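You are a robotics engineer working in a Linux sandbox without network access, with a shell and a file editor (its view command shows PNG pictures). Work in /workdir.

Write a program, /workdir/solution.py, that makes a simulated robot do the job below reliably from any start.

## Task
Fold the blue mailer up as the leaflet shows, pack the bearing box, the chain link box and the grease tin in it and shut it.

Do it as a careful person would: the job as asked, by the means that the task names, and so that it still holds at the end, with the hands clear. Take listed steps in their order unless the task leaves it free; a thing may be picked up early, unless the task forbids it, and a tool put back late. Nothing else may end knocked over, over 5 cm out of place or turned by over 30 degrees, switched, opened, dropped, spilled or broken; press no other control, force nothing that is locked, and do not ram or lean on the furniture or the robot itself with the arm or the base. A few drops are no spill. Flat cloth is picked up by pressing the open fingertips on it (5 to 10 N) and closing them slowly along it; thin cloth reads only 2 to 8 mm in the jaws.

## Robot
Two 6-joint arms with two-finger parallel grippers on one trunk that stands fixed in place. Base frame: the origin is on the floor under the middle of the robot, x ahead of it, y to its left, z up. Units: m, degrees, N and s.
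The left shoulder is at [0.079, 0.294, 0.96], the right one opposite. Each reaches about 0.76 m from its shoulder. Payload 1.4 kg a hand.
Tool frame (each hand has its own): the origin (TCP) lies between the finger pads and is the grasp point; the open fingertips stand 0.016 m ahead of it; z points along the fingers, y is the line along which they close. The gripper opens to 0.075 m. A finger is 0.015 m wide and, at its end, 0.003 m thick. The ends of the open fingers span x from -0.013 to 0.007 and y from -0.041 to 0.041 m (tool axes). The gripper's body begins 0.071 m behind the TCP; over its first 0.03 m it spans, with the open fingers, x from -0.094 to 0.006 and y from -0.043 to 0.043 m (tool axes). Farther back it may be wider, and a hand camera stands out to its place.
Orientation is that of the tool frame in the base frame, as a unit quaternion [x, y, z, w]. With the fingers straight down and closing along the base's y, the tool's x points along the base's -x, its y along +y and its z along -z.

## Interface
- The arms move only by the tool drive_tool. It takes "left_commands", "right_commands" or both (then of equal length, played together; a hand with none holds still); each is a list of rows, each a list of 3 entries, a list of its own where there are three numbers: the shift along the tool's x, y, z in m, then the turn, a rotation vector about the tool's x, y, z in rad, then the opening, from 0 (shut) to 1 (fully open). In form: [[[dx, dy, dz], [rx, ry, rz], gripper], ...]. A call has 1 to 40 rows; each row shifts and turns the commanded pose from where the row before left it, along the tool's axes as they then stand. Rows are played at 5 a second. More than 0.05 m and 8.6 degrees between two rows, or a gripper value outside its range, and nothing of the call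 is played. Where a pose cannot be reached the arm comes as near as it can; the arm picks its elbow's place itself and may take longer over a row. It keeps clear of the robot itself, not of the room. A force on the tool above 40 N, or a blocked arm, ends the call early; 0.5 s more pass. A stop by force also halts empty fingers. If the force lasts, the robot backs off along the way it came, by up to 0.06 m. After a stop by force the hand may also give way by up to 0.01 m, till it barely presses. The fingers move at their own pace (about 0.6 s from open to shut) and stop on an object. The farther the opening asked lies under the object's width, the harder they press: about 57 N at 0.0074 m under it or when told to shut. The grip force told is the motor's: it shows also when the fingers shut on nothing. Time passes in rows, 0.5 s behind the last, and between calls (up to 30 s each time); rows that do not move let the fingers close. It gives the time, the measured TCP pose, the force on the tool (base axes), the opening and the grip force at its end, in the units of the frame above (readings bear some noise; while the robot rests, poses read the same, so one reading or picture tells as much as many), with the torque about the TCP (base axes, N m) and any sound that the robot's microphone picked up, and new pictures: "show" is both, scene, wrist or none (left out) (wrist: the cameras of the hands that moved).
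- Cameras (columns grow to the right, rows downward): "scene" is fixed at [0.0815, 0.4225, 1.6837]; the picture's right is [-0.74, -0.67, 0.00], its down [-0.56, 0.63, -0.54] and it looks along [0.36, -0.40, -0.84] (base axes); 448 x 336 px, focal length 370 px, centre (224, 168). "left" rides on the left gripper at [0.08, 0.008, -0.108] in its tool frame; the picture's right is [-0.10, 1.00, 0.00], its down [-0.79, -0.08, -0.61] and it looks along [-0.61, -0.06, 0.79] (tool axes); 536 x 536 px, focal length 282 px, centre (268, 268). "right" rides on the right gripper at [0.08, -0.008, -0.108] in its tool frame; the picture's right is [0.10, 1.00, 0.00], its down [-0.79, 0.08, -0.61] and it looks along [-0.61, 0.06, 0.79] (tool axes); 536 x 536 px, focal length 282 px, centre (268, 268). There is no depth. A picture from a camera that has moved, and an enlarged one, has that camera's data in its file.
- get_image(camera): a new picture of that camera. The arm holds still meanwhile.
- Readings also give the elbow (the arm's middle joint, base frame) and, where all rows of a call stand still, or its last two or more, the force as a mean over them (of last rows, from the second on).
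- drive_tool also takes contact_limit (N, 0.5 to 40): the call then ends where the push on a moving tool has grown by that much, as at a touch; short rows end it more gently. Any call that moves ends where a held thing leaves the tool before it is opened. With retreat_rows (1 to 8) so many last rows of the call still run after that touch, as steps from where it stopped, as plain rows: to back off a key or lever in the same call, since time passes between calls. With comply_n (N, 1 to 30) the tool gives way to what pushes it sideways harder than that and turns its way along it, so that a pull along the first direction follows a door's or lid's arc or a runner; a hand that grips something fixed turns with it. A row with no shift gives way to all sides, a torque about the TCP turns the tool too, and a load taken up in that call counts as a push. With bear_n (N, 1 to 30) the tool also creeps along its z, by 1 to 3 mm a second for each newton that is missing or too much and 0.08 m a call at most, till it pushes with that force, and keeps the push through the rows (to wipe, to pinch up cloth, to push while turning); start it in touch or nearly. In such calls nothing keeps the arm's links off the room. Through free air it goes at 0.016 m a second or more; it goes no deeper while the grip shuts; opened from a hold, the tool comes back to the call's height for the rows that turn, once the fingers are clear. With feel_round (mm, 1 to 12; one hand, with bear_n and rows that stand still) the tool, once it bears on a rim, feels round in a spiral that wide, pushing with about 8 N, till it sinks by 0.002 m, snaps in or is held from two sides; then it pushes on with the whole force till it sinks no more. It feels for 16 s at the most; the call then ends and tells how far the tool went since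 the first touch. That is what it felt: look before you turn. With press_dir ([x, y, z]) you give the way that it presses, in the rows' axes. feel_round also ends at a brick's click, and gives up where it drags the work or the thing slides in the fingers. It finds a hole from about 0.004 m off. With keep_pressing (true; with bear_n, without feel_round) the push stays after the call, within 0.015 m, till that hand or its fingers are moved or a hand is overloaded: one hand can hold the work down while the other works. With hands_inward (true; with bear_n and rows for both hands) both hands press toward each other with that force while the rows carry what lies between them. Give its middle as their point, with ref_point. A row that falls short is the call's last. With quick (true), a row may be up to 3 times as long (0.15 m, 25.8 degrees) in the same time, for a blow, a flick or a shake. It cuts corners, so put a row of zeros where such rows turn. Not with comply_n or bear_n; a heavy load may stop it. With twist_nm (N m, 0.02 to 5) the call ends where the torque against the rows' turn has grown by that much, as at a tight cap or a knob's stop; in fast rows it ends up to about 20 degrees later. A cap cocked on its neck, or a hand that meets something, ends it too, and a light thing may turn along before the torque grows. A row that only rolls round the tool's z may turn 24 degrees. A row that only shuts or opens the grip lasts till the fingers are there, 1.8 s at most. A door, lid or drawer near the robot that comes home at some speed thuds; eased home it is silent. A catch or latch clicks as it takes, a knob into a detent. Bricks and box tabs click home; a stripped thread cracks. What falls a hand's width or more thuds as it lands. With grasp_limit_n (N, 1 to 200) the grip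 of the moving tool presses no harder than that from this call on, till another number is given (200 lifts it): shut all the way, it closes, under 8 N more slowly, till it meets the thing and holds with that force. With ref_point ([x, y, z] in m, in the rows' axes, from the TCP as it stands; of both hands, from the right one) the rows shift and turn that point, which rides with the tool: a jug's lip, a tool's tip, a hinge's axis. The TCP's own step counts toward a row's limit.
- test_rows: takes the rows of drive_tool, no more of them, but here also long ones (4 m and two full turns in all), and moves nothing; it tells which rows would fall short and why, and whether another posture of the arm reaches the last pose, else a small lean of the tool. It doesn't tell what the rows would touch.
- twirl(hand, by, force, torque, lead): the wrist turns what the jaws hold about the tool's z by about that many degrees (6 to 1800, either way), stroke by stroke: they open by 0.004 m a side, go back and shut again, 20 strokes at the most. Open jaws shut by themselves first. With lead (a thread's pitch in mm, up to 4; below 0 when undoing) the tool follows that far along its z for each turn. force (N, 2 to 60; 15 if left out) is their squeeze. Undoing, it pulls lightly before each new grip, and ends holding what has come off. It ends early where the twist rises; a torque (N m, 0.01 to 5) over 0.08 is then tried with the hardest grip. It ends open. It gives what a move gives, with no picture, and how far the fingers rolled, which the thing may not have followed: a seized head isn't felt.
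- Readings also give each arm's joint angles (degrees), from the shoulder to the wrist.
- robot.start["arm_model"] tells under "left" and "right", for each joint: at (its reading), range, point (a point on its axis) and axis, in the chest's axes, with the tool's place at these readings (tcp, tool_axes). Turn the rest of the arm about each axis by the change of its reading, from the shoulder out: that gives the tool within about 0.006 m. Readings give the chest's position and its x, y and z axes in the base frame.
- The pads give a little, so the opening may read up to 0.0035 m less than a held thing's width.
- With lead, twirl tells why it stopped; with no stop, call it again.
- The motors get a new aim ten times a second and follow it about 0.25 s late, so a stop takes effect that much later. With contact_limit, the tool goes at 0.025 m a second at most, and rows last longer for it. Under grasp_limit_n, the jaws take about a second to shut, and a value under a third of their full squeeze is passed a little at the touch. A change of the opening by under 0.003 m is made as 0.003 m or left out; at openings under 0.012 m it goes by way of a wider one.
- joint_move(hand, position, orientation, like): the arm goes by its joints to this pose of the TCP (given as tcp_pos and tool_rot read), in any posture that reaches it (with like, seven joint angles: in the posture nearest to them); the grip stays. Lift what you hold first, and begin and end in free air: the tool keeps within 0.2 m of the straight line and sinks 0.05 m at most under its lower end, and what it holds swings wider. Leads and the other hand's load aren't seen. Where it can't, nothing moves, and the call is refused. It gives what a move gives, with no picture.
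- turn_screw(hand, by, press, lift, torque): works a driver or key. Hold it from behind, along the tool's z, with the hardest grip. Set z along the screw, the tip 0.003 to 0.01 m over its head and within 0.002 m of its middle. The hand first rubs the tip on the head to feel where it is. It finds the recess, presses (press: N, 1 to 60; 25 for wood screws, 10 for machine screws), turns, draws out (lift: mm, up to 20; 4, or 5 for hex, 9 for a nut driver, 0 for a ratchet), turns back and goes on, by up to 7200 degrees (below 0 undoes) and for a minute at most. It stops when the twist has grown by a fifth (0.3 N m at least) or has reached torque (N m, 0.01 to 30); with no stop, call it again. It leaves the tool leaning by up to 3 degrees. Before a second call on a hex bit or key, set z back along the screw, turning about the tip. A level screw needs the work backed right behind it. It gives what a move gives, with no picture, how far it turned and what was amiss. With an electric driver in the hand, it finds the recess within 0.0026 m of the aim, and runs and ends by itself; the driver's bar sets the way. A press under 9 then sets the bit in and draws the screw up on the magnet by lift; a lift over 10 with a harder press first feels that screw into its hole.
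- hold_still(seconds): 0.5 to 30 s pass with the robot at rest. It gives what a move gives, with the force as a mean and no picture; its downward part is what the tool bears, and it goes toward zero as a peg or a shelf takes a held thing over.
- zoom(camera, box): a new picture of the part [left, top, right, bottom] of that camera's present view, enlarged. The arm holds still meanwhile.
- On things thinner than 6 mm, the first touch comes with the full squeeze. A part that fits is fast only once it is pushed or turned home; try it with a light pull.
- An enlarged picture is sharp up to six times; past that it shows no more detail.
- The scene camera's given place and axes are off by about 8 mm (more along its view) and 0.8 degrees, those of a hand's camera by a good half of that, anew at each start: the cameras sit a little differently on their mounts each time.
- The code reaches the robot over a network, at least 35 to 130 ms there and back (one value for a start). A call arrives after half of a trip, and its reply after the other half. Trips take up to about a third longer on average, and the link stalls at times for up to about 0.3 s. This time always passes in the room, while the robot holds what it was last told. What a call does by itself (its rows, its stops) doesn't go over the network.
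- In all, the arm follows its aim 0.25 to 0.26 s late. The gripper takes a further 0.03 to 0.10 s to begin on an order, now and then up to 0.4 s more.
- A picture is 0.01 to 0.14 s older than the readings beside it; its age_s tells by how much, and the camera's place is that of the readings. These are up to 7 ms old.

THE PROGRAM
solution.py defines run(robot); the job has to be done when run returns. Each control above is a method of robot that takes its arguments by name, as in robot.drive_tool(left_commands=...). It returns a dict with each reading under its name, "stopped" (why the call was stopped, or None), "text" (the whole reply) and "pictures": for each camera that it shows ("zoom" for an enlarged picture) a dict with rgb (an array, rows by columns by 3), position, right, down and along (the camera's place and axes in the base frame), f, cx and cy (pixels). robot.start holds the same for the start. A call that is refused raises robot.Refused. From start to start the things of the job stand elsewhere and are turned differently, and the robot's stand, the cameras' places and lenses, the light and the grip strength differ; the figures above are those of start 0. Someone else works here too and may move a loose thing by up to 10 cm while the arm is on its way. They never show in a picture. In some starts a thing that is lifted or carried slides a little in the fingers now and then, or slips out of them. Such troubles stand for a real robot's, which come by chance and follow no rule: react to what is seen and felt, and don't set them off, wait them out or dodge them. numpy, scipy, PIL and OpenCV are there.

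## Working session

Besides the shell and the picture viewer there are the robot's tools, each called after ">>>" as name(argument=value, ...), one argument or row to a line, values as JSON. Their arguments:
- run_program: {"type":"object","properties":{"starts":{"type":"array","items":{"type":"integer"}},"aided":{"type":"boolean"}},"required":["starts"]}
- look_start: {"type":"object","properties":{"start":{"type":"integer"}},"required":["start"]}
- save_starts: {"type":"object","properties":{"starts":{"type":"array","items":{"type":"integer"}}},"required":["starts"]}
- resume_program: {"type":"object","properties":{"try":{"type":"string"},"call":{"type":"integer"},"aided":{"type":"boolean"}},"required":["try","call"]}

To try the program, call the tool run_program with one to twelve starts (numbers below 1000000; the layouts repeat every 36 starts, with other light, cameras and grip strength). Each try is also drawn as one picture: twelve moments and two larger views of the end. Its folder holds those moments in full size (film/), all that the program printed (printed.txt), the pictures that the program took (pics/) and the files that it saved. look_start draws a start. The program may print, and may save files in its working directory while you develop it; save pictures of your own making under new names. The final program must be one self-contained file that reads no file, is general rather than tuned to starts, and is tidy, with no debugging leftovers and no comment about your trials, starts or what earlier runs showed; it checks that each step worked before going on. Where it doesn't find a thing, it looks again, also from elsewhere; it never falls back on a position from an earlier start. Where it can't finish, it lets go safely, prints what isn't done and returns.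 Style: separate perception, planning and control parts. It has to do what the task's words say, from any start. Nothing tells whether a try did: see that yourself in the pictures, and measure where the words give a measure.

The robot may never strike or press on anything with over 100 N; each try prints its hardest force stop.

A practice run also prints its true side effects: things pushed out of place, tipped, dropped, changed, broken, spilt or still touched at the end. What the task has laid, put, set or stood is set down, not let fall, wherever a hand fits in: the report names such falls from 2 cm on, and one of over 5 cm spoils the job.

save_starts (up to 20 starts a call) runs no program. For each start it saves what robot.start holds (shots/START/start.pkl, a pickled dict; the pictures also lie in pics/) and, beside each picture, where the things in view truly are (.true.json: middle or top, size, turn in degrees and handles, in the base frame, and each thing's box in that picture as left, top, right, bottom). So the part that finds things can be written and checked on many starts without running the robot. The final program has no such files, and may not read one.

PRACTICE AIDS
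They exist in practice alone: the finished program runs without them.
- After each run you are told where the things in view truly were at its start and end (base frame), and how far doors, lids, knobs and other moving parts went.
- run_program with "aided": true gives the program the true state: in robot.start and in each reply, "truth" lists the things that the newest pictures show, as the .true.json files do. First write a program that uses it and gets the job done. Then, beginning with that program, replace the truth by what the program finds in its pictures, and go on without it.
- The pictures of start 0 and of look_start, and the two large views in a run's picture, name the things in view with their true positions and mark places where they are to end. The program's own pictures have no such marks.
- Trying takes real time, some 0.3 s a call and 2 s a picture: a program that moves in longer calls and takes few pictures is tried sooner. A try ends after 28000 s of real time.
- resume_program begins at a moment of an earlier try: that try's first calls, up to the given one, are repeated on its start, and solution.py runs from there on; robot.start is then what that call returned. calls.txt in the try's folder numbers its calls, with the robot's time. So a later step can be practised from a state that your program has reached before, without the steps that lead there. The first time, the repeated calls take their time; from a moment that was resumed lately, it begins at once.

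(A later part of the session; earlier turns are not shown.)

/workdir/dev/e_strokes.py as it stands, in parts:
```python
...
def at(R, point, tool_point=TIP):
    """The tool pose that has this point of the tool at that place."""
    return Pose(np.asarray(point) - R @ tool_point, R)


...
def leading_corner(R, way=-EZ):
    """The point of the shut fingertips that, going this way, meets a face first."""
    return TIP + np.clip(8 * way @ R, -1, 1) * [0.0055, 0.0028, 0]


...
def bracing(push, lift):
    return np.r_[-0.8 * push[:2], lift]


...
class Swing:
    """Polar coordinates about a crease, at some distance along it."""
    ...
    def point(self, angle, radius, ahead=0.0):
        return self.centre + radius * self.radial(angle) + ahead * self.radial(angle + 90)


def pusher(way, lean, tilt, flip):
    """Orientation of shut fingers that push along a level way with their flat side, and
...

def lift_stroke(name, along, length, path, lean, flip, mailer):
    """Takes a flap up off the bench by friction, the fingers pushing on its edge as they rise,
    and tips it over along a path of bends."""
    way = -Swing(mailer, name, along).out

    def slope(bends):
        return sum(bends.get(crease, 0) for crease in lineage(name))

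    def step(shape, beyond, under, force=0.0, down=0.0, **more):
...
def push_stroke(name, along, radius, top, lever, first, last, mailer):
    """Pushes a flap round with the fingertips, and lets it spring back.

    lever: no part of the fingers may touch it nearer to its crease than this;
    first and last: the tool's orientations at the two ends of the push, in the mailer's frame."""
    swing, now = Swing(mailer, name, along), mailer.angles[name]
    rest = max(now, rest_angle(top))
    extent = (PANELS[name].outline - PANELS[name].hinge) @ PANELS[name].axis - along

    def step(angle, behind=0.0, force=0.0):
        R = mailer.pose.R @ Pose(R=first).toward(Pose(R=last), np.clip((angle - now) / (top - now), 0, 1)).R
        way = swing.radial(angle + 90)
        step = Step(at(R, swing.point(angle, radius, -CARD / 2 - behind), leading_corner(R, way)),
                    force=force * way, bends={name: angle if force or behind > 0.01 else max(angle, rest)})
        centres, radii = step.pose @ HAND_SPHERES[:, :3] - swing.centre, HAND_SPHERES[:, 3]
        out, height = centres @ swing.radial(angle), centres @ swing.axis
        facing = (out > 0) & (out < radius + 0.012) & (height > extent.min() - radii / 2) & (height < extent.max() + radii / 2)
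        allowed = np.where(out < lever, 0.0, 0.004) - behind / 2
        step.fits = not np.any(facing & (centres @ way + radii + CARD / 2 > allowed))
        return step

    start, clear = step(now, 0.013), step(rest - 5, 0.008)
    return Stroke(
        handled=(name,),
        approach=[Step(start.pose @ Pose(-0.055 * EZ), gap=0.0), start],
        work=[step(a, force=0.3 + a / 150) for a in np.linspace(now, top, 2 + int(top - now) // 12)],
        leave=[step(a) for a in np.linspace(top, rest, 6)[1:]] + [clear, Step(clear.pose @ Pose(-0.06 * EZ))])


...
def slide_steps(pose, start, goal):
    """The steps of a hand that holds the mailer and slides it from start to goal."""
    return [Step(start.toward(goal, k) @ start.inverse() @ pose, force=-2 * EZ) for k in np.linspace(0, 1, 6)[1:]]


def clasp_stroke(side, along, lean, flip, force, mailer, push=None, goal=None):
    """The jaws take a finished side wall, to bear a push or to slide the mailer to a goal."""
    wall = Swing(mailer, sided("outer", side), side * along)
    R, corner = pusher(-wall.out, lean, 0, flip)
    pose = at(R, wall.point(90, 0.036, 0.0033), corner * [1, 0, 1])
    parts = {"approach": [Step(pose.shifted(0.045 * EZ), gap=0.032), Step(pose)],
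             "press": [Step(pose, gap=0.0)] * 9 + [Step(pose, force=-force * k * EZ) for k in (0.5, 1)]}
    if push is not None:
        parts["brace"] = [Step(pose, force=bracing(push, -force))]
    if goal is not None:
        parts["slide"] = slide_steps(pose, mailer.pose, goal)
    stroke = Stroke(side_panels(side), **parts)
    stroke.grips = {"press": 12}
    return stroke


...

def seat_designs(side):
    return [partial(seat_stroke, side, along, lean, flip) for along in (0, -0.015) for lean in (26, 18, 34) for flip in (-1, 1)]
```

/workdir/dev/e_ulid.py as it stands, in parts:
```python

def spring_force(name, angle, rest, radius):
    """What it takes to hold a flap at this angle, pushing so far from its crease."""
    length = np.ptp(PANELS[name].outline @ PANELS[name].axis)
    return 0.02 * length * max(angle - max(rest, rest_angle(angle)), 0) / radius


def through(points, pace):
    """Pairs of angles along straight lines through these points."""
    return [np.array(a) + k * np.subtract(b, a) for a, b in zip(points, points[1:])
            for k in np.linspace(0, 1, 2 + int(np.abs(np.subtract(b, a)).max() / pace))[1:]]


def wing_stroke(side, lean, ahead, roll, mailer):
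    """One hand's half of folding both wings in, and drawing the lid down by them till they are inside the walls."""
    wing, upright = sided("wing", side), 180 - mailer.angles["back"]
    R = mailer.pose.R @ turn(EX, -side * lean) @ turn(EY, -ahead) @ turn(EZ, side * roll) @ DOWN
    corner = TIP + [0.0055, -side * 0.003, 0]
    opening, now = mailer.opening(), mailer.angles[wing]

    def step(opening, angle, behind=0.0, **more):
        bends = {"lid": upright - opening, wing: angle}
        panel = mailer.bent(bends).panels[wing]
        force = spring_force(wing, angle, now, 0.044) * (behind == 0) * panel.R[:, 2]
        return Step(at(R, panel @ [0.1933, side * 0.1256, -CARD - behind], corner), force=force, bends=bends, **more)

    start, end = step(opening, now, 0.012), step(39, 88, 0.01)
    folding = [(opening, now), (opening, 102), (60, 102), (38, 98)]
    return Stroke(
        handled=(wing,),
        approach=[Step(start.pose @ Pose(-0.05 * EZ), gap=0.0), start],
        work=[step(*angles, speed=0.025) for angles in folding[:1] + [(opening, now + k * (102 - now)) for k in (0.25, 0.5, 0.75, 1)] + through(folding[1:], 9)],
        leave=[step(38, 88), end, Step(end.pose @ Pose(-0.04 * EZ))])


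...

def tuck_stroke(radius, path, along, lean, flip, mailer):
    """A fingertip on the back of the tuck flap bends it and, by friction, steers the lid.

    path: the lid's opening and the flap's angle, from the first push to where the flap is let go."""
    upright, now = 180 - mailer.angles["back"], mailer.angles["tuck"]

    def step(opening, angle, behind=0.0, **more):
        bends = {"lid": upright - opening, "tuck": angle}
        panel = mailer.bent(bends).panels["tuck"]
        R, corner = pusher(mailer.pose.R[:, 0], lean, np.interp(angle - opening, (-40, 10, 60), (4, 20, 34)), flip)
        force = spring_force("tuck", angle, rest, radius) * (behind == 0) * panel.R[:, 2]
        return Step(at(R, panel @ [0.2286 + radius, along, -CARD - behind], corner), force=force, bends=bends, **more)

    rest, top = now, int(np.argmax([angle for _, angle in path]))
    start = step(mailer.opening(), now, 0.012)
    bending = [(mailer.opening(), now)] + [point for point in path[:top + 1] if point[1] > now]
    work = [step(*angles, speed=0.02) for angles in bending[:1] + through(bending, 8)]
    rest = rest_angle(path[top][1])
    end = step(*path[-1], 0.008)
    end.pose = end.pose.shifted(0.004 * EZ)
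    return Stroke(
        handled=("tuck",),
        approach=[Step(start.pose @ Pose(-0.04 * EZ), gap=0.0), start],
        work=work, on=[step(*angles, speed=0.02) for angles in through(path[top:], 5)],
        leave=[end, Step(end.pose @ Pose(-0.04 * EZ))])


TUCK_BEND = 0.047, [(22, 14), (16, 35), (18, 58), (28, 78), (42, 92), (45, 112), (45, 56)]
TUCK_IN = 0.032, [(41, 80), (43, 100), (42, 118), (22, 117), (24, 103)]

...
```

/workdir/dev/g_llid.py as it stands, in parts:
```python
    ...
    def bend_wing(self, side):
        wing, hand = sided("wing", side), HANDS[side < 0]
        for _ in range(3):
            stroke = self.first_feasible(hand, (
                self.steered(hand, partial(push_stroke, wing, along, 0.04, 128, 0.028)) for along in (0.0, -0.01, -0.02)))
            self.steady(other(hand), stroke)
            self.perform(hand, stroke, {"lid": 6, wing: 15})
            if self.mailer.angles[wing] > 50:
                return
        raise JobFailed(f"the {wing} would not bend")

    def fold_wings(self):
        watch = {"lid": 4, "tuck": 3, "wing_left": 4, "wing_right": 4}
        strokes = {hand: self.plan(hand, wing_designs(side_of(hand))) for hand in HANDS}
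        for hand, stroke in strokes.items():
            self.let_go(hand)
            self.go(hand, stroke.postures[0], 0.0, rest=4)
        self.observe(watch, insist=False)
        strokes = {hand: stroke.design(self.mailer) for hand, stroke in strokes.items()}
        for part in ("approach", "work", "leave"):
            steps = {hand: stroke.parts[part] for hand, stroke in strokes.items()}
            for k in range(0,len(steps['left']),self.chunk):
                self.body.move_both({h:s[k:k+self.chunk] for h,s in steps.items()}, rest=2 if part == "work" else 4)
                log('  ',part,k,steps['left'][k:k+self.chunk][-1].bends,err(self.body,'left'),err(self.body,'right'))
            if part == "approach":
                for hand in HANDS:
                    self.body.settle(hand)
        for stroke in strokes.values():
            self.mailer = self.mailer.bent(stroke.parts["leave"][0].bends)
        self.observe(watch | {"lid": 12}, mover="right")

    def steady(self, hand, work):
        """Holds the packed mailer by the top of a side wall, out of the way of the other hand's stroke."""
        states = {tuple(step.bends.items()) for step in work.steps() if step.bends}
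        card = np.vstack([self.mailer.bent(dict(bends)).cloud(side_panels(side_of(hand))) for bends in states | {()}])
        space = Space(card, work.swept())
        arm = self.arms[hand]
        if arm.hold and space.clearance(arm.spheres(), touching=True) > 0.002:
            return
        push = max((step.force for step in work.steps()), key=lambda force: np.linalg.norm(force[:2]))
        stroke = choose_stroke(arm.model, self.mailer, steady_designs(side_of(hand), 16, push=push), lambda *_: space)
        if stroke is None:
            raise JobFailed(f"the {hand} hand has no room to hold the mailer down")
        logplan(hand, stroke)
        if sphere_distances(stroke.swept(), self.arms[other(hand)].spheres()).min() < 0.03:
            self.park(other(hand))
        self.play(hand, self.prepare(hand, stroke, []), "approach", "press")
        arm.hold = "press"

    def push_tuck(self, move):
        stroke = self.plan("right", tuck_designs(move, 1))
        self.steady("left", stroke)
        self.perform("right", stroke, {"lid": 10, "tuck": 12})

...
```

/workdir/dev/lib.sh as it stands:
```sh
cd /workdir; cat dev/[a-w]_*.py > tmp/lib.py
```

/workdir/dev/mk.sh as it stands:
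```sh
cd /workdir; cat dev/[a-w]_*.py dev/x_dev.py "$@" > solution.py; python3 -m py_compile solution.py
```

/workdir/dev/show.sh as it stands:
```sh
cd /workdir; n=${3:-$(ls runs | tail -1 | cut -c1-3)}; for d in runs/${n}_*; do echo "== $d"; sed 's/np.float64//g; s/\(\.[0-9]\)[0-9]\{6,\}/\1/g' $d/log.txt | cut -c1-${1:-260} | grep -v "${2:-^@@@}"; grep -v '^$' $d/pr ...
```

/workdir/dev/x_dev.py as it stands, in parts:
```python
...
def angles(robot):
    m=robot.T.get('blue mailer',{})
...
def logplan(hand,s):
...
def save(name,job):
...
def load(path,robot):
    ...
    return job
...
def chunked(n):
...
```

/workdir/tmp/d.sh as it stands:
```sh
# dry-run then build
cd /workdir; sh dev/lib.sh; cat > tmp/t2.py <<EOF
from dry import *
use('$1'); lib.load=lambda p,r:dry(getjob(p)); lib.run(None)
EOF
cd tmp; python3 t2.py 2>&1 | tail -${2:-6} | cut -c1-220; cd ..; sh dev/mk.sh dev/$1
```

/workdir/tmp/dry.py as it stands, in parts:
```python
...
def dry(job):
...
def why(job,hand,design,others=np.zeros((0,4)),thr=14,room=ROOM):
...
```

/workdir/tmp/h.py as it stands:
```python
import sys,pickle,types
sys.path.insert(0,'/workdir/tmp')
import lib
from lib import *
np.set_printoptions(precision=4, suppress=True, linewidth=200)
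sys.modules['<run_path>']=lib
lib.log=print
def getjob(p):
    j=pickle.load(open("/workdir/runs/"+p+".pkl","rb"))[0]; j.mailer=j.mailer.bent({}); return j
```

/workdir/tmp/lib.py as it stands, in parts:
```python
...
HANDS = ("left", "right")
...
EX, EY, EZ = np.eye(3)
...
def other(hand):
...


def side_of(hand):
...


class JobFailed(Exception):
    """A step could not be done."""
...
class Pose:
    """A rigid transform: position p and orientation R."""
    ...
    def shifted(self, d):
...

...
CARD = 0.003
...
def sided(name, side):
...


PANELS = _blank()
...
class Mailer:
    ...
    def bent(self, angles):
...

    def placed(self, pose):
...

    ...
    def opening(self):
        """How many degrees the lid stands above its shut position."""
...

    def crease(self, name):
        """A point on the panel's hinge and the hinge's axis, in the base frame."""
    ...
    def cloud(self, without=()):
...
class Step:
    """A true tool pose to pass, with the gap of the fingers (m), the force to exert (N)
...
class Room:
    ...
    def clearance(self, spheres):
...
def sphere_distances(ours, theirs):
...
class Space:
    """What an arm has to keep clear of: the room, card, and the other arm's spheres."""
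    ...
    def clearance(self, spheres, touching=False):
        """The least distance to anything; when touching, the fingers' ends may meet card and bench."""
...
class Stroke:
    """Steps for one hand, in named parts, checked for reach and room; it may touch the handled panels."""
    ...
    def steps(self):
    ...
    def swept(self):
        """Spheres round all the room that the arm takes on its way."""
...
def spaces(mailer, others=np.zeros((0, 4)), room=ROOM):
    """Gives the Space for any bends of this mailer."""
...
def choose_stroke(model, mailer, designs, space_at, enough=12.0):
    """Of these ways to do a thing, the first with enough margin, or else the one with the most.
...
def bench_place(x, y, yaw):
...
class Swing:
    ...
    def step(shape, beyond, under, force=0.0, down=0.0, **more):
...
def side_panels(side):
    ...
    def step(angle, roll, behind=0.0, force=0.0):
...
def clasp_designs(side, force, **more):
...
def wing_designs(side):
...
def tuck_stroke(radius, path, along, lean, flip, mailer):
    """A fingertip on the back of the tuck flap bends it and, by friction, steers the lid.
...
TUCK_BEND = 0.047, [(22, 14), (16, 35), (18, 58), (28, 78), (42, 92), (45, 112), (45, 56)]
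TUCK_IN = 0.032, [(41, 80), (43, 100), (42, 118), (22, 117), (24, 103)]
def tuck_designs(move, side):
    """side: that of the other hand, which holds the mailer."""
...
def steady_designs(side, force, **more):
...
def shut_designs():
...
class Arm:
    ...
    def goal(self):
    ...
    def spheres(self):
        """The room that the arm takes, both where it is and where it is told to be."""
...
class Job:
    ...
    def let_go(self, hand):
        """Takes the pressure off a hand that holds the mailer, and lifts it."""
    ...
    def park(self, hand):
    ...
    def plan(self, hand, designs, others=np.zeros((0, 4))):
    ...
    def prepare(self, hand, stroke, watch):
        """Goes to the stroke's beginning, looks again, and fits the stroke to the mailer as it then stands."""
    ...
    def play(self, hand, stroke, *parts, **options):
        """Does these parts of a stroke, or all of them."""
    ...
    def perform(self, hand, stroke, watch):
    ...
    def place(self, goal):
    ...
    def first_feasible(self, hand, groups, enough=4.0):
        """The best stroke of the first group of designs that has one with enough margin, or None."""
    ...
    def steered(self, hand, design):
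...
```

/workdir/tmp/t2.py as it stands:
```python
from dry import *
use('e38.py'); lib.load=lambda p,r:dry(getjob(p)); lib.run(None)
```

```bash
cd /workdir; cat > tmp/t3.py <<'EOF'
from dry import *
job=dry(getjob('067_start0/p1')); M0=job.mailer
for pl in [(.37,.13,0),(.385,.13,0),(.385,.18,0),(.385,.16,-12),(.385,.16,12)]:
  for side,oth in ((-1,0),(1,64),(1,0),(-1,64)):
    job.mailer=M0.placed(bench_place(*pl)).bent({sided('wing',-side):oth}); hand=HANDS[side<0]
    ds=job.steered(hand,partial(push_stroke,sided('wing',side),0,.04,128,.028))
    s=choose_stroke(job.arms[hand].model,job.mailer,ds,spaces(job.mailer))
    print(pl,side,oth,s and '%.0f'%s.merit,end=' ')
    if s:
        states = {tuple(step.bends.items()) for step in s.steps() if step.bends}
        card = np.vstack([job.mailer.bent(dict(b)).cloud(side_panels(-side)) for b in states | {()}])
        sp=Space(card,s.swept()); push=max((st.force for st in s.steps()),key=lambda f:np.linalg.norm(f[:2]))
        c=choose_stroke(job.arms[other(hand)].model,job.mailer,clasp_designs(-side,12,push=push),lambda *_:sp)
        d=choose_stroke(job.arms[other(hand)].model,job.mailer,steady_designs(-side,14,push=push),lambda *_:sp)
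        print('clasp',c and (c.design.args[1:4],round(c.merit)),'steady',d and (d.design.args[1:5],round(d.merit)),end='')
    print()
EOF
cd tmp; python3 t3.py
```

```text
(0.37, 0.13, 0) -1 0 19 clasp ((-0.01, 26, -1), 14) steady ((-0.015, 24, 26, -1), 21)
(0.37, 0.13, 0) 1 64 13 clasp None steady ((-0.015, 0, 32, -1), 3)
(0.37, 0.13, 0) 1 0 13 clasp ((-0.01, 26, -1), 23) steady ((-0.015, 24, 26, -1), 18)
(0.37, 0.13, 0) -1 64 19 clasp None steady ((-0.015, 0, 32, -1), 3)
(0.385, 0.13, 0) -1 0 19 clasp ((-0.01, 26, -1), 24) steady ((-0.015, 24, 26, -1), 23)
(0.385, 0.13, 0) 1 64 20 clasp ((-0.01, 42, -1), 5) steady ((-0.015, 0, 32, -1), 3)
(0.385, 0.13, 0) 1 0 20 clasp ((-0.01, 26, -1), 26) steady ((-0.015, 24, 26, -1), 23)
(0.385, 0.13, 0) -1 64 19 clasp None steady ((-0.015, 0, 32, -1), 3)
(0.385, 0.18, 0) -1 0 16 clasp ((-0.01, 26, -1), 24) steady ((-0.015, 24, 26, -1), 23)
(0.385, 0.18, 0) 1 64 11 clasp ((-0.01, 42, -1), 5) steady ((-0.015, 0, 32, -1), 3)
(0.385, 0.18, 0) 1 0 11 clasp ((-0.01, 26, -1), 26) steady ((-0.015, 24, 26, -1), 23)
(0.385, 0.18, 0) -1 64 16 clasp None steady ((-0.015, 0, 32, -1), 3)
(0.385, 0.16, -12) -1 0 17 clasp ((-0.01, 26, -1), 25) steady ((-0.015, 24, 26, -1), 23)
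(0.385, 0.16, -12) 1 64 3 clasp ((-0.01, 18, 1), 7) steady ((-0.015, 0, 26, 1), 4)
(0.385, 0.16, -12) 1 0 3 clasp ((-0.01, 26, -1), 25) steady ((0.0, 24, 26, -1), 8)
(0.385, 0.16, -12) -1 64 17 clasp ((-0.01, 42, -1), 5) steady ((-0.015, 0, 32, -1), 3)
(0.385, 0.16, 12) -1 0 23 clasp ((-0.01, 26, -1), 14) steady ((0.0, 24, 26, -1), 8)
(0.385, 0.16, 12) 1 64 17 clasp ((-0.022, 42, -1), 13) steady ((-0.015, 0, 32, -1), 3)
(0.385, 0.16, 12) 1 0 17 clasp ((-0.01, 26, -1), 26) steady ((-0.015, 24, 26, -1), 23)
(0.385, 0.16, 12) -1 64 23 clasp None steady ((-0.015, 0, 32, -1), 3)
```

```bash
cd /workdir; python3 - <<'EOF'
p='dev/e_strokes.py'; s=open(p).read()
old=s[s.index('def clasp_stroke('):s.index('def seat_designs')]
new='''def clasp_stroke(name, along, lean, flip, force, mailer, push=None, goal=None):
    """The jaws take the front wall or a finished side wall, to bear a push or to slide the mailer to a goal."""
    wall = Swing(mailer, name, along)
    R, corner = pusher(-wall.out, lean, 0, flip)
    pose = at(R, wall.point(90, 0.036, 0.0033 * (name != "front")), corner * [1, 0, 1])
    parts = {"approach": [Step(pose.shifted(0.045 * EZ), gap=0.032), Step(pose)],
             "press": [Step(pose, gap=0.0)] * 9 + [Step(pose, force=-force * k * EZ) for k in (0.5, 1)]}
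    if push is not None:
        parts["brace"] = [Step(pose, force=bracing(push, -force))]
    if goal is not None:
        parts["slide"] = slide_steps(pose, mailer.pose, goal)
    stroke = Stroke(("front",) if name == "front" else side_panels(int(np.sign(PANELS[name].hinge[1]))), **parts)
    stroke.grips = {"press": 12}
    return stroke


def clasp_designs(side, force, **more):
    return [partial(clasp_stroke, sided("outer", side), side * along, lean, flip, force, **more)
            for along in (-0.01, -0.022) for lean in (26, 34, 18, 42) for flip in (-1, 1)]


def front_clasp_designs(side, force, **more):
    return [partial(clasp_stroke, "front", side * along, -side * lean, flip, force, **more)
            for along in (0.035, 0.05) for lean in (15, 25, 5, 35) for flip in (-1, 1)]


'''
s=s.replace(old,new); open(p,'w').write(s)
EOF
sh dev/lib.sh; cat > tmp/t3.py <<'EOF'
from dry import *
job=dry(getjob('067_start0/p1')); M0=job.mailer
for pl in [(.395,.10,0),(.395,.13,0),(.395,.16,0),(.41,.13,0),(.41,.08,0)]:
  for side,oth in ((1,64),(-1,64)):
    job.mailer=M0.placed(bench_place(*pl)).bent({sided('wing',-side):oth}); hand=HANDS[side<0]
    ds=job.steered(hand,partial(push_stroke,sided('wing',side),0,.04,128,.028))
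    s=choose_stroke(job.arms[hand].model,job.mailer,ds,spaces(job.mailer))
    print(pl,side,oth,s and '%.0f'%s.merit,end=' ')
    if s:
        states = {tuple(step.bends.items()) for step in s.steps() if step.bends}
        card = np.vstack([job.mailer.bent(dict(b)).cloud(('front',)) for b in states | {()}])
        sp=Space(card,s.swept()); push=max((st.force for st in s.steps()),key=lambda f:np.linalg.norm(f[:2]))
        c=choose_stroke(job.arms[other(hand)].model,job.mailer,front_clasp_designs(-side,12,push=push),lambda *_:sp)
        print('clasp',c and (c.design.args[1:4],round(c.merit)),end='')
    print()
  job.mailer=M0.placed(bench_place(*pl)).bent({'wing_left':64,'wing_right':64})
  f=lambda h,d:(lambda s:s and (s.design.args[-3:],round(s.merit)))(choose_stroke(job.arms[h].model,job.mailer,d,spaces(job.mailer)))
  print('   wings',[f(h,wing_designs(side_of(h))) for h in HANDS])
  job.mailer=job.mailer.bent({'lid':48,'wing_left':88,'wing_right':88})
  print('   tuck',f('right',tuck_designs(TUCK_BEND,1)),f('left',steady_designs(1,16)),end=' ')
  job.mailer=job.mailer.bent({'tuck':58}); print(f('right',tuck_designs(TUCK_IN,1)),end=' ')
  job.mailer=job.mailer.bent({'tuck':100,'lid':68}); print(f('right',shut_designs()))
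EOF
cd tmp; python3 t3.py
```

```text
(0.395, 0.1, 0) 1 64 14 clasp ((-0.035, 15, -1), 35)
(0.395, 0.1, 0) -1 64 17 clasp ((0.035, -15, 1), 33)
   wings [((30, 0, 15), 15), ((30, 0, 15), 14)]Traceback (most recent call last):
  File "/workdir/tmp/t3.py", line 20, in <module>
    print('   tuck',f('right',tuck_designs(TUCK_BEND,1)),f('left',steady_designs(1,16)),end=' ')
                                                         ~^^^^^^^^^^^^^^^^^^^^^^^^^^^^^
  File "/workdir/tmp/t3.py", line 17, in <lambda>
    f=lambda h,d:(lambda s:s and (s.design.args[-3:],round(s.merit)))(choose_stroke(job.arms[h].model,job.mailer,d,spaces(job.mailer)))
                                                                      ~~~~~~~~~~~~~^^^^^^^^^^^^^^^^^^^^^^^^^^^^^^^^^^^^^^^^^^^^^^^^^^^
  File "/workdir/tmp/lib.py", line 1173, in choose_stroke
    stroke = design(mailer)
  File "/workdir/tmp/lib.py", line 1816, in steady_stroke
    brace=[Step(top, force=bracing(push, -force))])
                           ~~~~~~~^^^^^^^^^^^^^^
  File "/workdir/tmp/lib.py", line 1275, in bracing
    return np.r_[-0.8 * push[:2], lift]
                        ~~~~^^^^
TypeError: 'NoneType' object is not subscriptable
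```

```bash
cd /workdir/tmp; sed -i "s/steady_designs(1,16)/steady_designs(1,16,push=4*EX)/" t3.py; python3 t3.py
```

```text
(0.395, 0.1, 0) 1 64 14 clasp ((-0.035, 15, -1), 35)
(0.395, 0.1, 0) -1 64 17 clasp ((0.035, -15, 1), 33)
   wings [((30, 0, 15), 15), ((30, 0, 15), 14)]
   tuck ((0.015, 28, -1), 27) ((26, -1, 16), 19) ((0.015, 20, -1), 16) ((20, 8, -1), 25)
(0.395, 0.13, 0) 1 64 19 clasp ((-0.035, 25, -1), 39)
(0.395, 0.13, 0) -1 64 17 clasp ((0.035, -15, 1), 31)
   wings [((30, 0, 15), 15), ((30, 0, 15), 14)]
   tuck ((0.015, 28, -1), 19) ((26, -1, 16), 19) ((0.015, 20, -1), 16) ((20, 8, -1), 16)
(0.395, 0.16, 0) 1 64 12 clasp ((-0.035, 15, -1), 16)
(0.395, 0.16, 0) -1 64 18 clasp ((0.035, -25, 1), 29)
   wings [((30, 8, 15), 17), ((30, 0, 15), 14)]
   tuck ((0, 28, -1), 13) ((26, -1, 16), 19) ((0.015, 20, -1), 16) ((30, 8, -1), 22)
(0.41, 0.13, 0) 1 64 17 clasp ((-0.035, 15, -1), 13)
(0.41, 0.13, 0) -1 64 17 clasp ((0.035, -15, 1), 31)
   wings [((30, 0, 15), 12), ((30, 0, 15), 14)]
   tuck ((0.015, 28, -1), 15) ((26, -1, 16), 19) ((0.015, 20, -1), 16) ((30, 8, -1), 28)
(0.41, 0.08, 0) 1 64 15 clasp ((-0.035, 15, -1), 36)
(0.41, 0.08, 0) -1 64 17 clasp ((0.035, -15, 1), 34)
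   wings [((30, 0, 15), 15), ((30, 0, 15), 14)]
   tuck ((0.015, 20, -1), 15) ((26, -1, 16), 19) ((0.015, 20, -1), 16) ((20, 8, -1), 27)
```

```bash
cd /workdir; python3 - <<'EOF'
p='dev/g_llid.py'; s=open(p).read()
s=s.replace("self.steady(other(hand), stroke)",'self.hold_by(other(hand), partial(front_clasp_designs, -side, 12), ("front",), stroke, "clasp")')
old=s[s.index('    def steady(self'):s.index('    def push_tuck')]
new='''    def hold_by(self, hand, designs, handled, work, kind):
        """Holds the mailer by these panels, out of the way of the other hand's stroke."""
        states = {tuple(step.bends.items()) for step in work.steps() if step.bends}
        card = np.vstack([self.mailer.bent(dict(bends)).cloud(handled) for bends in states | {()}])
        space = Space(card, work.swept())
        arm = self.arms[hand]
        if arm.hold and space.clearance(arm.spheres(), touching=True) > 0.002:
            return
        push = max((step.force for step in work.steps()), key=lambda force: np.linalg.norm(force[:2]))
        stroke = choose_stroke(arm.model, self.mailer, designs(push=push), lambda *_: space)
        if stroke is None:
            raise JobFailed(f"the {hand} hand has no room to hold the mailer down")
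        logplan(hand, stroke)
        self.let_go(hand)
        if sphere_distances(stroke.swept(), self.arms[other(hand)].spheres()).min() < 0.03:
            self.park(other(hand))
        self.play(hand, self.prepare(hand, stroke, []), "approach", "press")
        arm.hold = kind

'''
s=s.replace(old,new)
s=s.replace('self.steady("left", stroke)','self.hold_by("left", partial(steady_designs, 1, 16), side_panels(1), stroke, "press")')
s=s.replace('''        strokes = {hand: self.plan(hand, wing_designs(side_of(hand))) for hand in HANDS}
        for hand, stroke in strokes.items():
            self.let_go(hand)
''','''        strokes = {hand: self.plan(hand, wing_designs(side_of(hand))) for hand in HANDS}
        for hand, stroke in strokes.items():
            self.let_go(hand)
''')
open(p,'w').write(s)
p='dev/e_ulid.py'; s=open(p).read()
s="\n\nLID_PLACE = bench_place(0.398, 0.11, 0)\n"+s; open(p,'w').write(s)
EOF
cat > dev/e38.py <<'EOF'
@guarded
def run(robot):
    job=load('067_start0/p1',robot); job.spares={}; job.chunk=3; chunked(6)
    job.place(LID_PLACE); job.let_go('right')
    job.bend_wing(1)
    job.bend_wing(-1)
    save('w2',job)
    job.fold_wings()
    save('l1',job)
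EOF
sh tmp/d.sh e38.py 8
```

```text
plan right clasp_stroke outer_right 0.01 42 -1 2 m20
plan left push_stroke wing_left 0.0 0.04 128 0.028 z[ 0.1 -0.8 -0.6] x[-0.4 -0.6 0.7] z[-0.1 -0.8 -0.6] x[-0.1 -0.6 0.8] m15
plan right clasp_stroke front -0.035 15 -1 12 m32
plan right push_stroke wing_right 0.0 0.04 128 0.028 z[ 0  0.7 -0.7] x[-0.5 0.6 0.6] z[-0.1 0.8 -0.6] x[-0.6 0.4 0.7] m17
plan left clasp_stroke front 0.035 -15 1 12 m32
plan left wing_stroke 1 30 0 15 m15
plan right wing_stroke -1 30 0 15 m14
```

>>> resume_program(
  try="067_start0",
  call=431,
  aided=true,
)

```text
start 0: the program ran to its end; ended at 1287 s after 73 calls; force stops 0; side effects: none; picture: runs/073_start0/film.png
truly, at the start (base frame, m): blue mailer middle [0.488, 0.246, 0.741], turned -85.0 degrees; bearing box middle [0.511, -0.099, 0.752], turned -27.0 degrees; blue mailer inside top [0.492, 0.246, 0.743], turned -85.0 degrees; chain link box middle [0.473, -0.162, 0.752], turned -34.0 degrees; grease tin middle [0.436, -0.224, 0.753], turned -31.0 degrees; blue mailer front wall middle [0.401, 0.238, 0.741], turned to 0.0 degrees (shut 90.0, open 0.0); blue mailer right front ear middle [0.412, 0.124, 0.741], turned to -0.0 degrees (shut 90.0, open 0.0); blue mailer left front ear middle [0.392, 0.353, 0.741], turned to -0.0 degrees (shut 90.0, open 0.0); blue mailer right outer wall middle [0.499, 0.121, 0.741], turned to -0.0 degrees (shut 90.0, open 0.0); blue mailer right wall top middle [0.502, 0.087, 0.741], turned to 0.0 degrees (shut 90.0, open 0.0); blue mailer left outer wall middle [0.477, 0.37, 0.741], turned to -0.0 degrees (shut 90.0, open 0.0); blue mailer right inner wall middle [0.505, 0.053, 0.741], turned to 0.0 degrees (shut 90.0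, open 0.0); blue mailer back wall middle [0.576, 0.254, 0.741], turned to -0.0 degrees (shut 90.0, open 0.0); blue mailer left wall top middle [0.474, 0.405, 0.741], turned to 0.0 degrees (shut 90.0, open 0.0); blue mailer right back ear middle [0.584, 0.139, 0.741], turned to 0.0 degrees (shut 90.0, open 0.0); blue mailer left inner wall middle [0.471, 0.439, 0.741], turned to 0.0 degrees (shut 90.0, open 0.0)
truly, at the end (base frame, m): blue mailer middle [0.391, 0.115, 0.741], turned -91.0 degrees; bearing box middle [0.396, 0.16, 0.751], turned 82.0 degrees; blue mailer inside top [0.395, 0.115, 0.743], turned -91.0 degrees; chain link box middle [0.393, 0.115, 0.751], turned -2.0 degrees; grease tin middle [0.436, -0.224, 0.753], turned -31.0 degrees; blue mailer left lid wing middle [0.426, 0.207, 0.859], turned to 64.7 degrees (shut 90.0, open 0.0); blue mailer left wall top middle [0.393, 0.205, 0.805], turned to 80.6 degrees (shut 90.0, open 0.0); blue mailer left outer wall middle [0.393, 0.209, 0.773], turned to 89.6 degrees (shut 90.0, open 0.0); blue mailer left inner wall middle [0.393, 0.202, 0.775], turned to 98.6 degrees (shut 90.0, open 0.0); blue mailer front wall middle [0.335, 0.116, 0.773], turned to 90.4 degrees (shut 90.0, open 0.0); blue mailer lid middle [0.445, 0.114, 0.859], turned to 1.6 degrees (shut 90.0, open 0.0); blue mailer tuck flap middle [0.443, 0.114, 0.942], turned to -1.4 degrees (shut 90.0, open 0.0); blue mailer back wall middle [0.448, 0.114, 0.773], turned to 90.6 degrees (shut 90.0, open 0.0); blue mailer right wall top middle [0.39, 0.025, 0.805], turned to 80.9 degrees (shut 90.0, open 0.0); blue mailer right inner wall middle [0.39, 0.029, 0.775], turned to 98.4 degrees (shut 90.0, open 0.0); blue mailer right outer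 wall middle [0.39, 0.022, 0.773], turned to 89.6 degrees (shut 90.0, open 0.0)
truly, parts that move: blue mailer front wall turns from 90 (shut) to 0 (open) degrees: 0 at the start, 0 to 91.2 on the way, 90.4 at the end; blue mailer right front ear turns from 90 (shut) to 0 (open) degrees: -0 at the start, -0 to 89.5 on the way, 89.5 at the end; blue mailer left front ear turns from 90 (shut) to 0 (open) degrees: -0 at the start, -0 to 89.5 on the way, 89.5 at the end; blue mailer right outer wall turns from 90 (shut) to 0 (open) degrees: -0 at the start, -0 to 89.7 on the way, 89.6 at the end; blue mailer right wall top turns from 90 (shut) to 0 (open) degrees: 0 at the start, 0 to 81.1 on the way, 80.9 at the end; blue mailer left outer wall turns from 90 (shut) to 0 (open) degrees: -0 at the start, -0 to 89.6 on the way, 89.6 at the end; blue mailer right inner wall turns from 90 (shut) to 0 (open) degrees: 0 at the start, 0 to 99.3 on the way, 98.4 at the end; blue mailer back wall turns from 90 (shut) to 0 (open) degrees: -0 at the start, -0 to 91.2 on the way, 90.6 at the end
```

```bash
cd /workdir; sh dev/show.sh 200 'settle'
```

```text
== runs/073_start0
      #432 M=[0.379, 0.131, 0.741] 0.0 t0
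plan right clasp_stroke outer_right 0.01 42 -1 2 m20
  see#434 [0.371 0.13 ] -0.7 s0.81/164 
    press err [ 0  0 -2] F [0 0 4] gap 9.2
      #437 M=[0.399, 0.119, 0.741] 1.0 t0
  see#439 [0.389 0.114] 0.6 s0.80/177 
plan left push_stroke wing_left 0.0 0.04 128 0.028 z[-0 -0.7 -0.7] x[-0 -0.7 0.7] z[-0.1 -0.8 -0.6] x[-0.1 -0.6 0.8] m12
plan right clasp_stroke front -0.035 15 -1 12 m33
  see#442 [0.389 0.118] 0.9 s0.88/99 
    press err [-2  1 -4] F [ 1  2 16] gap 2.8
  see#446 [0.386 0.115] 0.3 s0.60/123 
      #448 wingL=18 M=[0.398, 0.118, 0.743] 1.0 t2
     > wingL=59 err [10  5  0] F [ 6  4 -1] | err [-2  1 -4] F [-1 -1 14]
      #449 wingL=126 M=[0.398, 0.118, 0.741] 1.0 t0
     > wingL=128 err [3 3 0] F [-4  0  0] | err [-2  1 -4] F [ 0 -2 13]
    work err [3 3 0] F [-4  0  0] gap 0.0
      #450 wingL=65
  see#452 [0.388 0.115] 0.9 s0.91/215 wingL=63 lid=-3 
plan right push_stroke wing_right 0.0 0.04 128 0.028 z[ 0  0.7 -0.7] x[-0.5 0.6 0.6] z[-0.1 0.8 -0.6] x[-0.6 0.4 0.7] m17
plan left clasp_stroke front 0.035 -15 1 12 m35
  see#457 [0.389 0.113] 1.0 s0.93/134 
    press err [ 1  0 -2] F [ 0  0 14] gap 2.8
  see#461 [0.393 0.113] 1.2 s0.96/89 
      #464 wingR=23
     > wingR=58 err [12 -7 -7] F [ 4 -2  0] | err [ 1 -1 -2] F [ 0  2 15]
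      #465 lid=5 wingR=27
     > wingR=128 err [ 29 -18  -5] F [ 0 -8  0] | err [ 0 -1 -2] F [ 0  2 16]
    work err [ 29 -18  -5] F [ 0 -8  0] gap 0.0
      #466 lid=2 M=[0.393, 0.115, 0.741] -2.0 t0
  see#468 [0.386 0.114] -2.9 s0.95/246 wingR=26 lid=1 
  see#471 [0.386 0.115] -2.8 s0.88/478 wingR=26 lid=1 
plan right push_stroke wing_right 0.0 0.04 128 0.028 z[ 0  0.5 -0.9] x[-0.5 0.8 0.4] z[ 0  0.5 -0.9] x[-0.5 0.8 0.4] m17
plan left clasp_stroke front 0.035 -25 1 12 m19
  see#474 [0.384 0.111] -1.8 s0.92/121 
    press err [ 0  2 -3] F [ 1  1 13] gap 2.8
  see#479 [0.385 0.112] -1.7 s0.87/82 
      #481 wingR=76
     > wingR=83 err [ 4 -3 -7] F [ 0 -4  0] | err [-1  1 -3] F [-1  2 13]
      #482 wingR=127
     > wingR=128 err [ 4 -4 -3] F [-3 -5  1] | err [-1  1 -3] F [ 2  3 15]
    work err [ 4 -4 -3] F [-3 -5  1] gap 0.0
      #483 wingR=65
  see#485 [0.385 0.111] -2.1 s0.95/203 wingR=64 lid=0 
CHECKPOINT w2 485 t 1231.7
plan left wing_stroke 1 30 0 15 m15
plan right wing_stroke -1 30 0 15 m14
  see#490 [0.383 0.112] -1.8 s0.96/516 wingL=64 wingR=64 lid=-0 tuck=1(-1) 
   approach 0 {'lid': (-0.0), 'wing_left': (63.9)} err [ 3  0 -1] F [-1  1  1] err [2 1 0] F [1 0 1]
      #494 wingL=83 wingR=82
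   work 0 {'lid': (-0.0), 'wing_left': (82.9)} err [-2 -1 -3] F [3 2 0] err [2 0 0] F [-4 -2  0]
      #495 wingL=103 wingR=104
   work 3 {'lid': (7.1), 'wing_left': (102.0)} err [ 2 -3 -2] F [2 2 0] err [ 4  3 -2] F [4 0 1]
      #496 wingL=95 wingR=99
   work 6 {'lid': (28.8), 'wing_left': (102.0)} err [ 0 -4 -1] F [ 2  1 -1] err [5 5 0] F [3 1 0]
      #497 wingL=84 wingR=83
   work 9 {'lid': (50.8), 'wing_left': (98.0)} err [ 1 -4  3] F [ 0 -1  1] err [4 5 2] F [ 0 -1  2]
      #498 wingL=65 wingR=65
   leave 0 None err [ 1 -1 -3] F [ 0 -1 -2] err [ 1  1 -4] F [ 0  0 -1]
  see#500 [0.383 0.112] -1.7 s0.75/556 lid=-0 wingL=87(65) wingR=88(65) tuck=2(-1) ['lid', 'wing_left', 'wing_right']
  see#502 [0.383 0.112] -1.8 s0.75/806 lid=-0(2) wingL=78(65) wingR=83(65) tuck=2(-1) ['lid', 'wing_left', 'wing_right']
  see#504 [0.384 0.112] -1.8 s0.77/1012 lid=-0(2) wingL=68(65) wingR=82 tuck=2(-1) ['wing_right']
CHECKPOINT l1 504 t 1286.8
```

```bash
cd /workdir; cat > tmp/t3.py <<'EOF'
from dry import *
job=dry(getjob('073_start0/w2')); M0=job.mailer
for pl in [(.398,.11,0)]:
  for side,now,oth in ((1,0,0),(1,64,0),(-1,0,90),(-1,64,90),(1,0,90)):
   for al,r in ((0,.04),(.012,.043)):
    job.mailer=M0.placed(bench_place(*pl)).bent({sided('wing',-side):oth,sided('wing',side):now}); hand=HANDS[side<0]
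    ds=job.steered(hand,partial(push_stroke,sided('wing',side),al*side,r,168,.028))
    s=choose_stroke(job.arms[hand].model,job.mailer,ds,spaces(job.mailer))
    print(side,now,oth,al,len(ds),s and '%.0f'%s.merit,end=' ')
    if s:
        states = {tuple(step.bends.items()) for step in s.steps() if step.bends}
        card = np.vstack([job.mailer.bent(dict(b)).cloud(('front',)) for b in states | {()}])
        sp=Space(card,s.swept()); push=max((st.force for st in s.steps()),key=lambda f:np.linalg.norm(f[:2]))
        c=choose_stroke(job.arms[other(hand)].model,job.mailer,front_clasp_designs(-side,12,push=push),lambda *_:sp)
        print([ (np.round(a[:,2],1),np.round(a[:,0],1)) for a in s.design.args[-2:]],'clasp',c and (c.design.args[1:4],round(c.merit)),end='')
    print()
EOF
cd tmp; python3 t3.py | sed 's/array//g; s/  */ /g'
```

```text
1 0 0 0 80 15 [(([-0. , -0.5, -0.9]), ([-0. , -0.9, 0.5])), (([ 0.5, -0.5, -0.7]), ([-0.3, -0.9, 0.3]))] clasp ((-0.05, 35, -1), 19)
1 0 0 0.012 80 15 [(([-0. , -0.5, -0.9]), ([-0. , -0.9, 0.5])), (([ 0.5, -0.5, -0.7]), ([-0.3, -0.9, 0.3]))] clasp ((-0.05, 35, -1), 19)
1 64 0 0 80 19 [(([ 0.6, -0.3, -0.7]), ([-0.4, -0.9, -0. ])), (([ 0.6, -0.3, -0.7]), ([-0.4, -0.9, -0. ]))] clasp None
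1 64 0 0.012 80 20 [(([ 0.6, -0.3, -0.7]), ([-0.4, -0.9, -0. ])), (([ 0.6, -0.3, -0.7]), ([-0.4, -0.9, -0. ]))] clasp None
-1 0 90 0 80 16 [(([ 0.1, 0.8, -0.6]), ([-0.6, -0.4, -0.7])), (([ 0.5, 0.5, -0.7]), ([-0.1, -0.8, -0.6]))] clasp ((0.05, -35, 1), 16)
-1 0 90 0.012 80 18 [(([ 0.1, 0.8, -0.6]), ([-0.6, -0.4, -0.7])), (([ 0.5, 0.5, -0.7]), ([-0.1, -0.8, -0.6]))] clasp ((0.05, -35, 1), 16)
-1 64 90 0 80 16 [(([ 0.1, 0.8, -0.6]), ([ 0.8, -0.4, -0.4])), (([ 0.1, 0.8, -0.6]), ([ 0.8, -0.4, -0.4]))] clasp ((0.035, -25, 1), 18)
-1 64 90 0.012 80 16 [(([ 0.1, 0.8, -0.6]), ([ 0.8, -0.4, -0.4])), (([ 0.1, 0.8, -0.6]), ([ 0.8, -0.4, -0.4]))] clasp ((0.035, -25, 1), 18)
1 0 90 0 80 15 [(([-0. , -0.5, -0.9]), ([-0. , -0.9, 0.5])), (([ 0.5, -0.5, -0.7]), ([-0.3, -0.9, 0.3]))] clasp ((-0.05, 35, -1), 16)
1 0 90 0.012 80 15 [(([-0. , -0.5, -0.9]), ([-0. , -0.9, 0.5])), (([ 0.5, -0.5, -0.7]), ([-0.3, -0.9, 0.3]))] clasp ((-0.05, 35, -1), 16)
```

```bash
cd /workdir; python3 - <<'EOF'
p='dev/e_ulid.py'; s=open(p).read()
old=s[s.index('def spring_force'):s.index('def through')]
s=s.replace(old,'')
old=s[s.index('def wing_stroke'):s.index('def tuck_stroke')]
s=s.replace(old,'')
s=s.replace('''        R, corner = pusher(mailer.pose.R[:, 0], lean, np.interp(angle - opening, (-40, 10, 60), (4, 20, 34)), flip)
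        force = spring_force("tuck", angle, rest, radius) * (behind == 0) * panel.R[:, 2]
        return Step(at(R, panel @ [0.2286 + radius, along, -CARD - behind], corner), force=force, bends=bends, **more)
''','''        R, _ = pusher(mailer.pose.R[:, 0], lean, np.interp(angle - opening, (-90, -40, 10, 60), (-10, 4, 20, 34)), flip)
        force = max(spring_force("tuck", angle, rest, radius), 1.0) * (behind == 0) * panel.R[:, 2]
        point = panel @ [0.2286 + radius, along, -CARD - behind]
        return Step(at(R, point, leading_corner(R, panel.R[:, 2])), force=force, bends=bends, **more)
''')
s=s.replace("TUCK_BEND = 0.047, [(22, 14), (16, 35), (18, 58), (28, 78), (42, 92), (45, 112), (45, 56)]","TUCK_BEND = 0.045, [(3, 4), (5, 42), (9, 68), (17, 84), (28, 97), (40, 108), (44, 116), (45, 60)]")
s=s.replace("TUCK_IN = 0.032, [(41, 80), (43, 100), (42, 118), (22, 117), (24, 103)]","TUCK_IN = 0.034, [(41, 80), (43, 100), (40, 114), (21, 110), (23, 100)]")
s=s.replace("start = step(mailer.opening(), now, 0.012)\n    bending","start = step(mailer.opening(), now, 0.012)\n    bending")
s=s.replace("approach=[Step(start.pose @ Pose(-0.04 * EZ), gap=0.0), start],\n        work=work","approach=[Step(start.pose @ Pose(-0.035 * EZ), gap=0.0), start],\n        work=work")
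open(p,'w').write(s)
p='dev/e_strokes.py'; s=open(p).read()
s=s.replace('''def lift_stroke(''','''def spring_force(name, angle, rest, radius):
    """What it takes to hold a flap that rests at that angle at this one, pushing so far from its crease."""
    length = np.ptp(PANELS[name].outline @ PANELS[name].axis)
    return length / radius * np.clip((angle - rest) / (10 + 0.75 * max(rest, 0)), 0, 1)


def lift_stroke(''')
s=s.replace("work=[step(a, force=0.3 + a / 150) for a in","work=[step(a, force=0.3 + 0.85 * spring_force(name, a, now, radius)) for a in")
open(p,'w').write(s)
p='dev/g_llid.py'; s=open(p).read()
old=s[s.index('    def fold_wings'):s.index('    def hold_by')]
s=s.replace(old,'')
s=s.replace("along, 0.04, 128, 0.028)) for along in (0.0, -0.01, -0.02)","side * along, 0.041, 168, 0.028)) for along in (0.005, 0.015)").replace("self.mailer.angles[wing] > 50","self.mailer.angles[wing] > 84")
open(p,'w').write(s)
EOF
cat > dev/e38.py <<'EOF'
@guarded
def run(robot):
    job=load('067_start0/p1',robot); job.spares={}; chunked(5)
    job.place(LID_PLACE); job.let_go('right')
    job.bend_wing(1)
    job.bend_wing(-1)
    save('w2',job)
    job.push_tuck(TUCK_BEND)
    save('l1',job)
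EOF
sh tmp/d.sh e38.py 8
```

```text
    use('e38.py'); lib.load=lambda p,r:dry(getjob(p)); lib.run(None)
                                                       ~~~~~~~^^^^^^
  File "<string>", line 8, in run
  File "/workdir/tmp/lib.py", line 2439, in push_tuck
    stroke = self.plan("right", tuck_designs(move, 1))
  File "/workdir/tmp/lib.py", line 2047, in plan
    raise JobFailed(f"the {hand} hand has no room to work")
lib.JobFailed: the right hand has no room to work
```

```bash
cd /workdir/tmp; cat > t3.py <<'EOF'
from dry import *
job=dry(getjob('073_start0/w2')); job.mailer=job.mailer.placed(LID_PLACE).bent({'wing_left':89,'wing_right':89})
for h in HANDS:
  for lean in (0,12,28):
    for flip in (-1,1): print(h,lean,flip,end=' '); why(job,h,lambda m:tuck_stroke(*TUCK_BEND,0,lean*-side_of(h),flip,m),thr=10) if 0 else why(job,h,type('D',(),{'args':'','__call__':lambda s,m:tuck_stroke(*TUCK_BEND,0,lean*-side_of(h),flip,m)})(),thr=10)
EOF
python3 t3.py | cut -c1-230
```

```text
left 0 -1  approach0:IK[18, 57, 14, 92, 88, 110] approach1:IK[18, 62, 14, 92, 88, 110] work0:IK[19, 51, 32, 92, 88, 110] work1:IK[20, 38, 56, 91, 89, 111] work2:j3=4 work3:j5=4 work4:IK[25, 17, 91, 70, 91, 116] work5:IK[27, 12, 10
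left 0 1  approach0:IK[28, 65, 14, 92, 87, -62] approach1:IK[28, 65, 14, 92, 87, -61] work0:IK[29, 63, 14, 92, 87, -61] work1:IK[31, 60, 14, 92, 88, -59] work2:IK[32, 41, 51, 90, 89, -57] work3:j3=6
left 12 -1  approach0:IK[13, 55, 17, 92, 78, 103] approach1:IK[14, 47, 43, 92, 78, 104] work0:IK[15, 42, 51, 91, 77, 104] work1:j3=5 work3:j5=9 work4:j5=6 work5:j5=4 work6:IK[23, 4, 116, 49, 82, 116] work7:IK[25, 1, 124, 42, 83, 1
left 12 1  approach0:IK[23, 61, 14, 92, 77, -67] approach1:IK[24, 60, 14, 92, 77, -66] work0:IK[25, 62, 14, 92, 76, -65] work1:IK[26, 43, 46, 91, 77, -63] work2:j3=7
left 28 -1  approach0:IK[7, 46, 45, 92, 63, 94] approach1:j3=4 work0:j3=6 work6:j5=8 work7:j5=5 work8:j5=3 work9:IK[19, -4, 147, 13, 70, 118] work10:IK[20, -2, 153, 2, 72, 120] work11:IK[22, 2, 158, -10, 73, 122] work12:IK[23, 3, 
left 28 1  approach0:IK[16, 56, 14, 92, 62, -75] approach1:IK[18, 50, 34, 92, 62, -73] work0:IK[19, 44, 44, 90, 62, -72] work1:j3=8
right 0 -1  approach0:IK[46, 84, 14, 91, 82, -45] approach1:IK[46, 85, 14, 91, 82, -44] work0:IK[47, 84, 14, 91, 82, -43] work1:IK[49, 82, 14, 91, 83, -42] work2:IK[51, 80, 14, 91, 85, -40] work3:IK[53, 78, 14, 91, 86, -38] work4:
right 0 1  approach0:IK[40, 77, 14, 91, 82, 124] approach1:IK[40, 78, 14, 91, 82, 124] work0:IK[41, 77, 14, 91, 82, 124] work1:IK[43, 73, 14, 91, 83, 124] work2:IK[45, 70, 14, 91, 85, 124] work3:IK[47, 66, 14, 91, 87, 124] work4:I
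right 12 -1  approach0:IK[43, 80, 14, 91, 73, -46] approach1:IK[44, 81, 14, 91, 73, -45] work0:IK[44, 80, 14, 91, 73, -44] work1:IK[46, 78, 14, 91, 75, -42] work2:IK[49, 75, 14, 91, 77, -40] work3:IK[51, 73, 14, 91, 79, -38] work4
right 12 1  approach0:IK[36, 73, 14, 91, 72, 124] approach1:IK[37, 75, 14, 91, 72, 124] work0:IK[38, 73, 14, 91, 72, 124] work1:IK[40, 69, 14, 91, 74, 124] work2:IK[42, 65, 14, 91, 76, 124] work3:IK[44, 52, 36, 83, 78, 124] work4:
right 28 -1  approach0:IK[38, 74, 14, 91, 61, -47] approach1:IK[40, 76, 14, 91, 61, -46] work0:IK[41, 75, 14, 91, 61, -45] work1:IK[43, 72, 14, 91, 63, -43] work2:IK[45, 68, 14, 88, 65, -41] work3:IK[47, 63, 14, 82, 67, -40]
right 28 1  approach0:IK[32, 69, 14, 91, 59, 124] approach1:IK[33, 71, 14, 91, 59, 124] work0:IK[34, 69, 14, 90, 60, 124] work1:IK[36, 54, 37, 75, 61, 124] work2:IK[38, 44, 56, 63, 63, 124] work3:IK[40, 36, 70, 54, 65, 124] work4:
```

```bash
cd /workdir; python3 - <<'EOF'
p='dev/g_llid.py'; s=open(p).read()
s=s.replace('''    def push_tuck(''','''    def lower_lid(self):
        stroke = self.first_feasible("right", (
            self.steered("right", partial(push_stroke, "lid", along, 0.095, 84, 0.07)) for along in (0.055, 0.065)))
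        self.hold_by("left", partial(steady_designs, 1, 16), side_panels(1), stroke, "press")
        self.perform("right", stroke, {"lid": 12, "tuck": 4})

    def push_tuck(''')
open(p,'w').write(s)
p='dev/e38.py'; s=open(p).read()
s=s.replace("    job.push_tuck(TUCK_BEND)\n","    job.lower_lid()\n    save('l0',job)\n    job.push_tuck(TUCK_BEND)\n")
open(p,'w').write(s)
EOF
sh tmp/d.sh e38.py 8
```

```text
plan right clasp_stroke outer_right 0.01 42 -1 2 m20
plan left push_stroke wing_left 0.005 0.041 168 0.028 z[-0 -0.5 -0.9] x[-0 -0.9 0.5] z[ 0.2 -0.4 -0.9] x[-0.1 -0.9 0.4] m14
plan right clasp_stroke front -0.035 35 -1 12 m18
plan right push_stroke wing_right -0.005 0.041 168 0.028 z[ 0.1 0.8 -0.6] x[-0.6 -0.4 -0.7] z[ 0.5 0.5 -0.7] x[-0.1 -0.8 -0.6] m21
plan left clasp_stroke front 0.05 -35 1 12 m17
plan right push_stroke lid 0.055 0.095 84 0.07 z[-0.1 0.8 -0.6] x[-0.9 0.1 0.4] z[-0.4 0.7 -0.6] x[-0.9 -0.2 0.4] m12
plan left steady_stroke 1 0.0 0 26 -1 16 m15
plan right tuck_stroke 0.045 0.015 28 -1 m14
```

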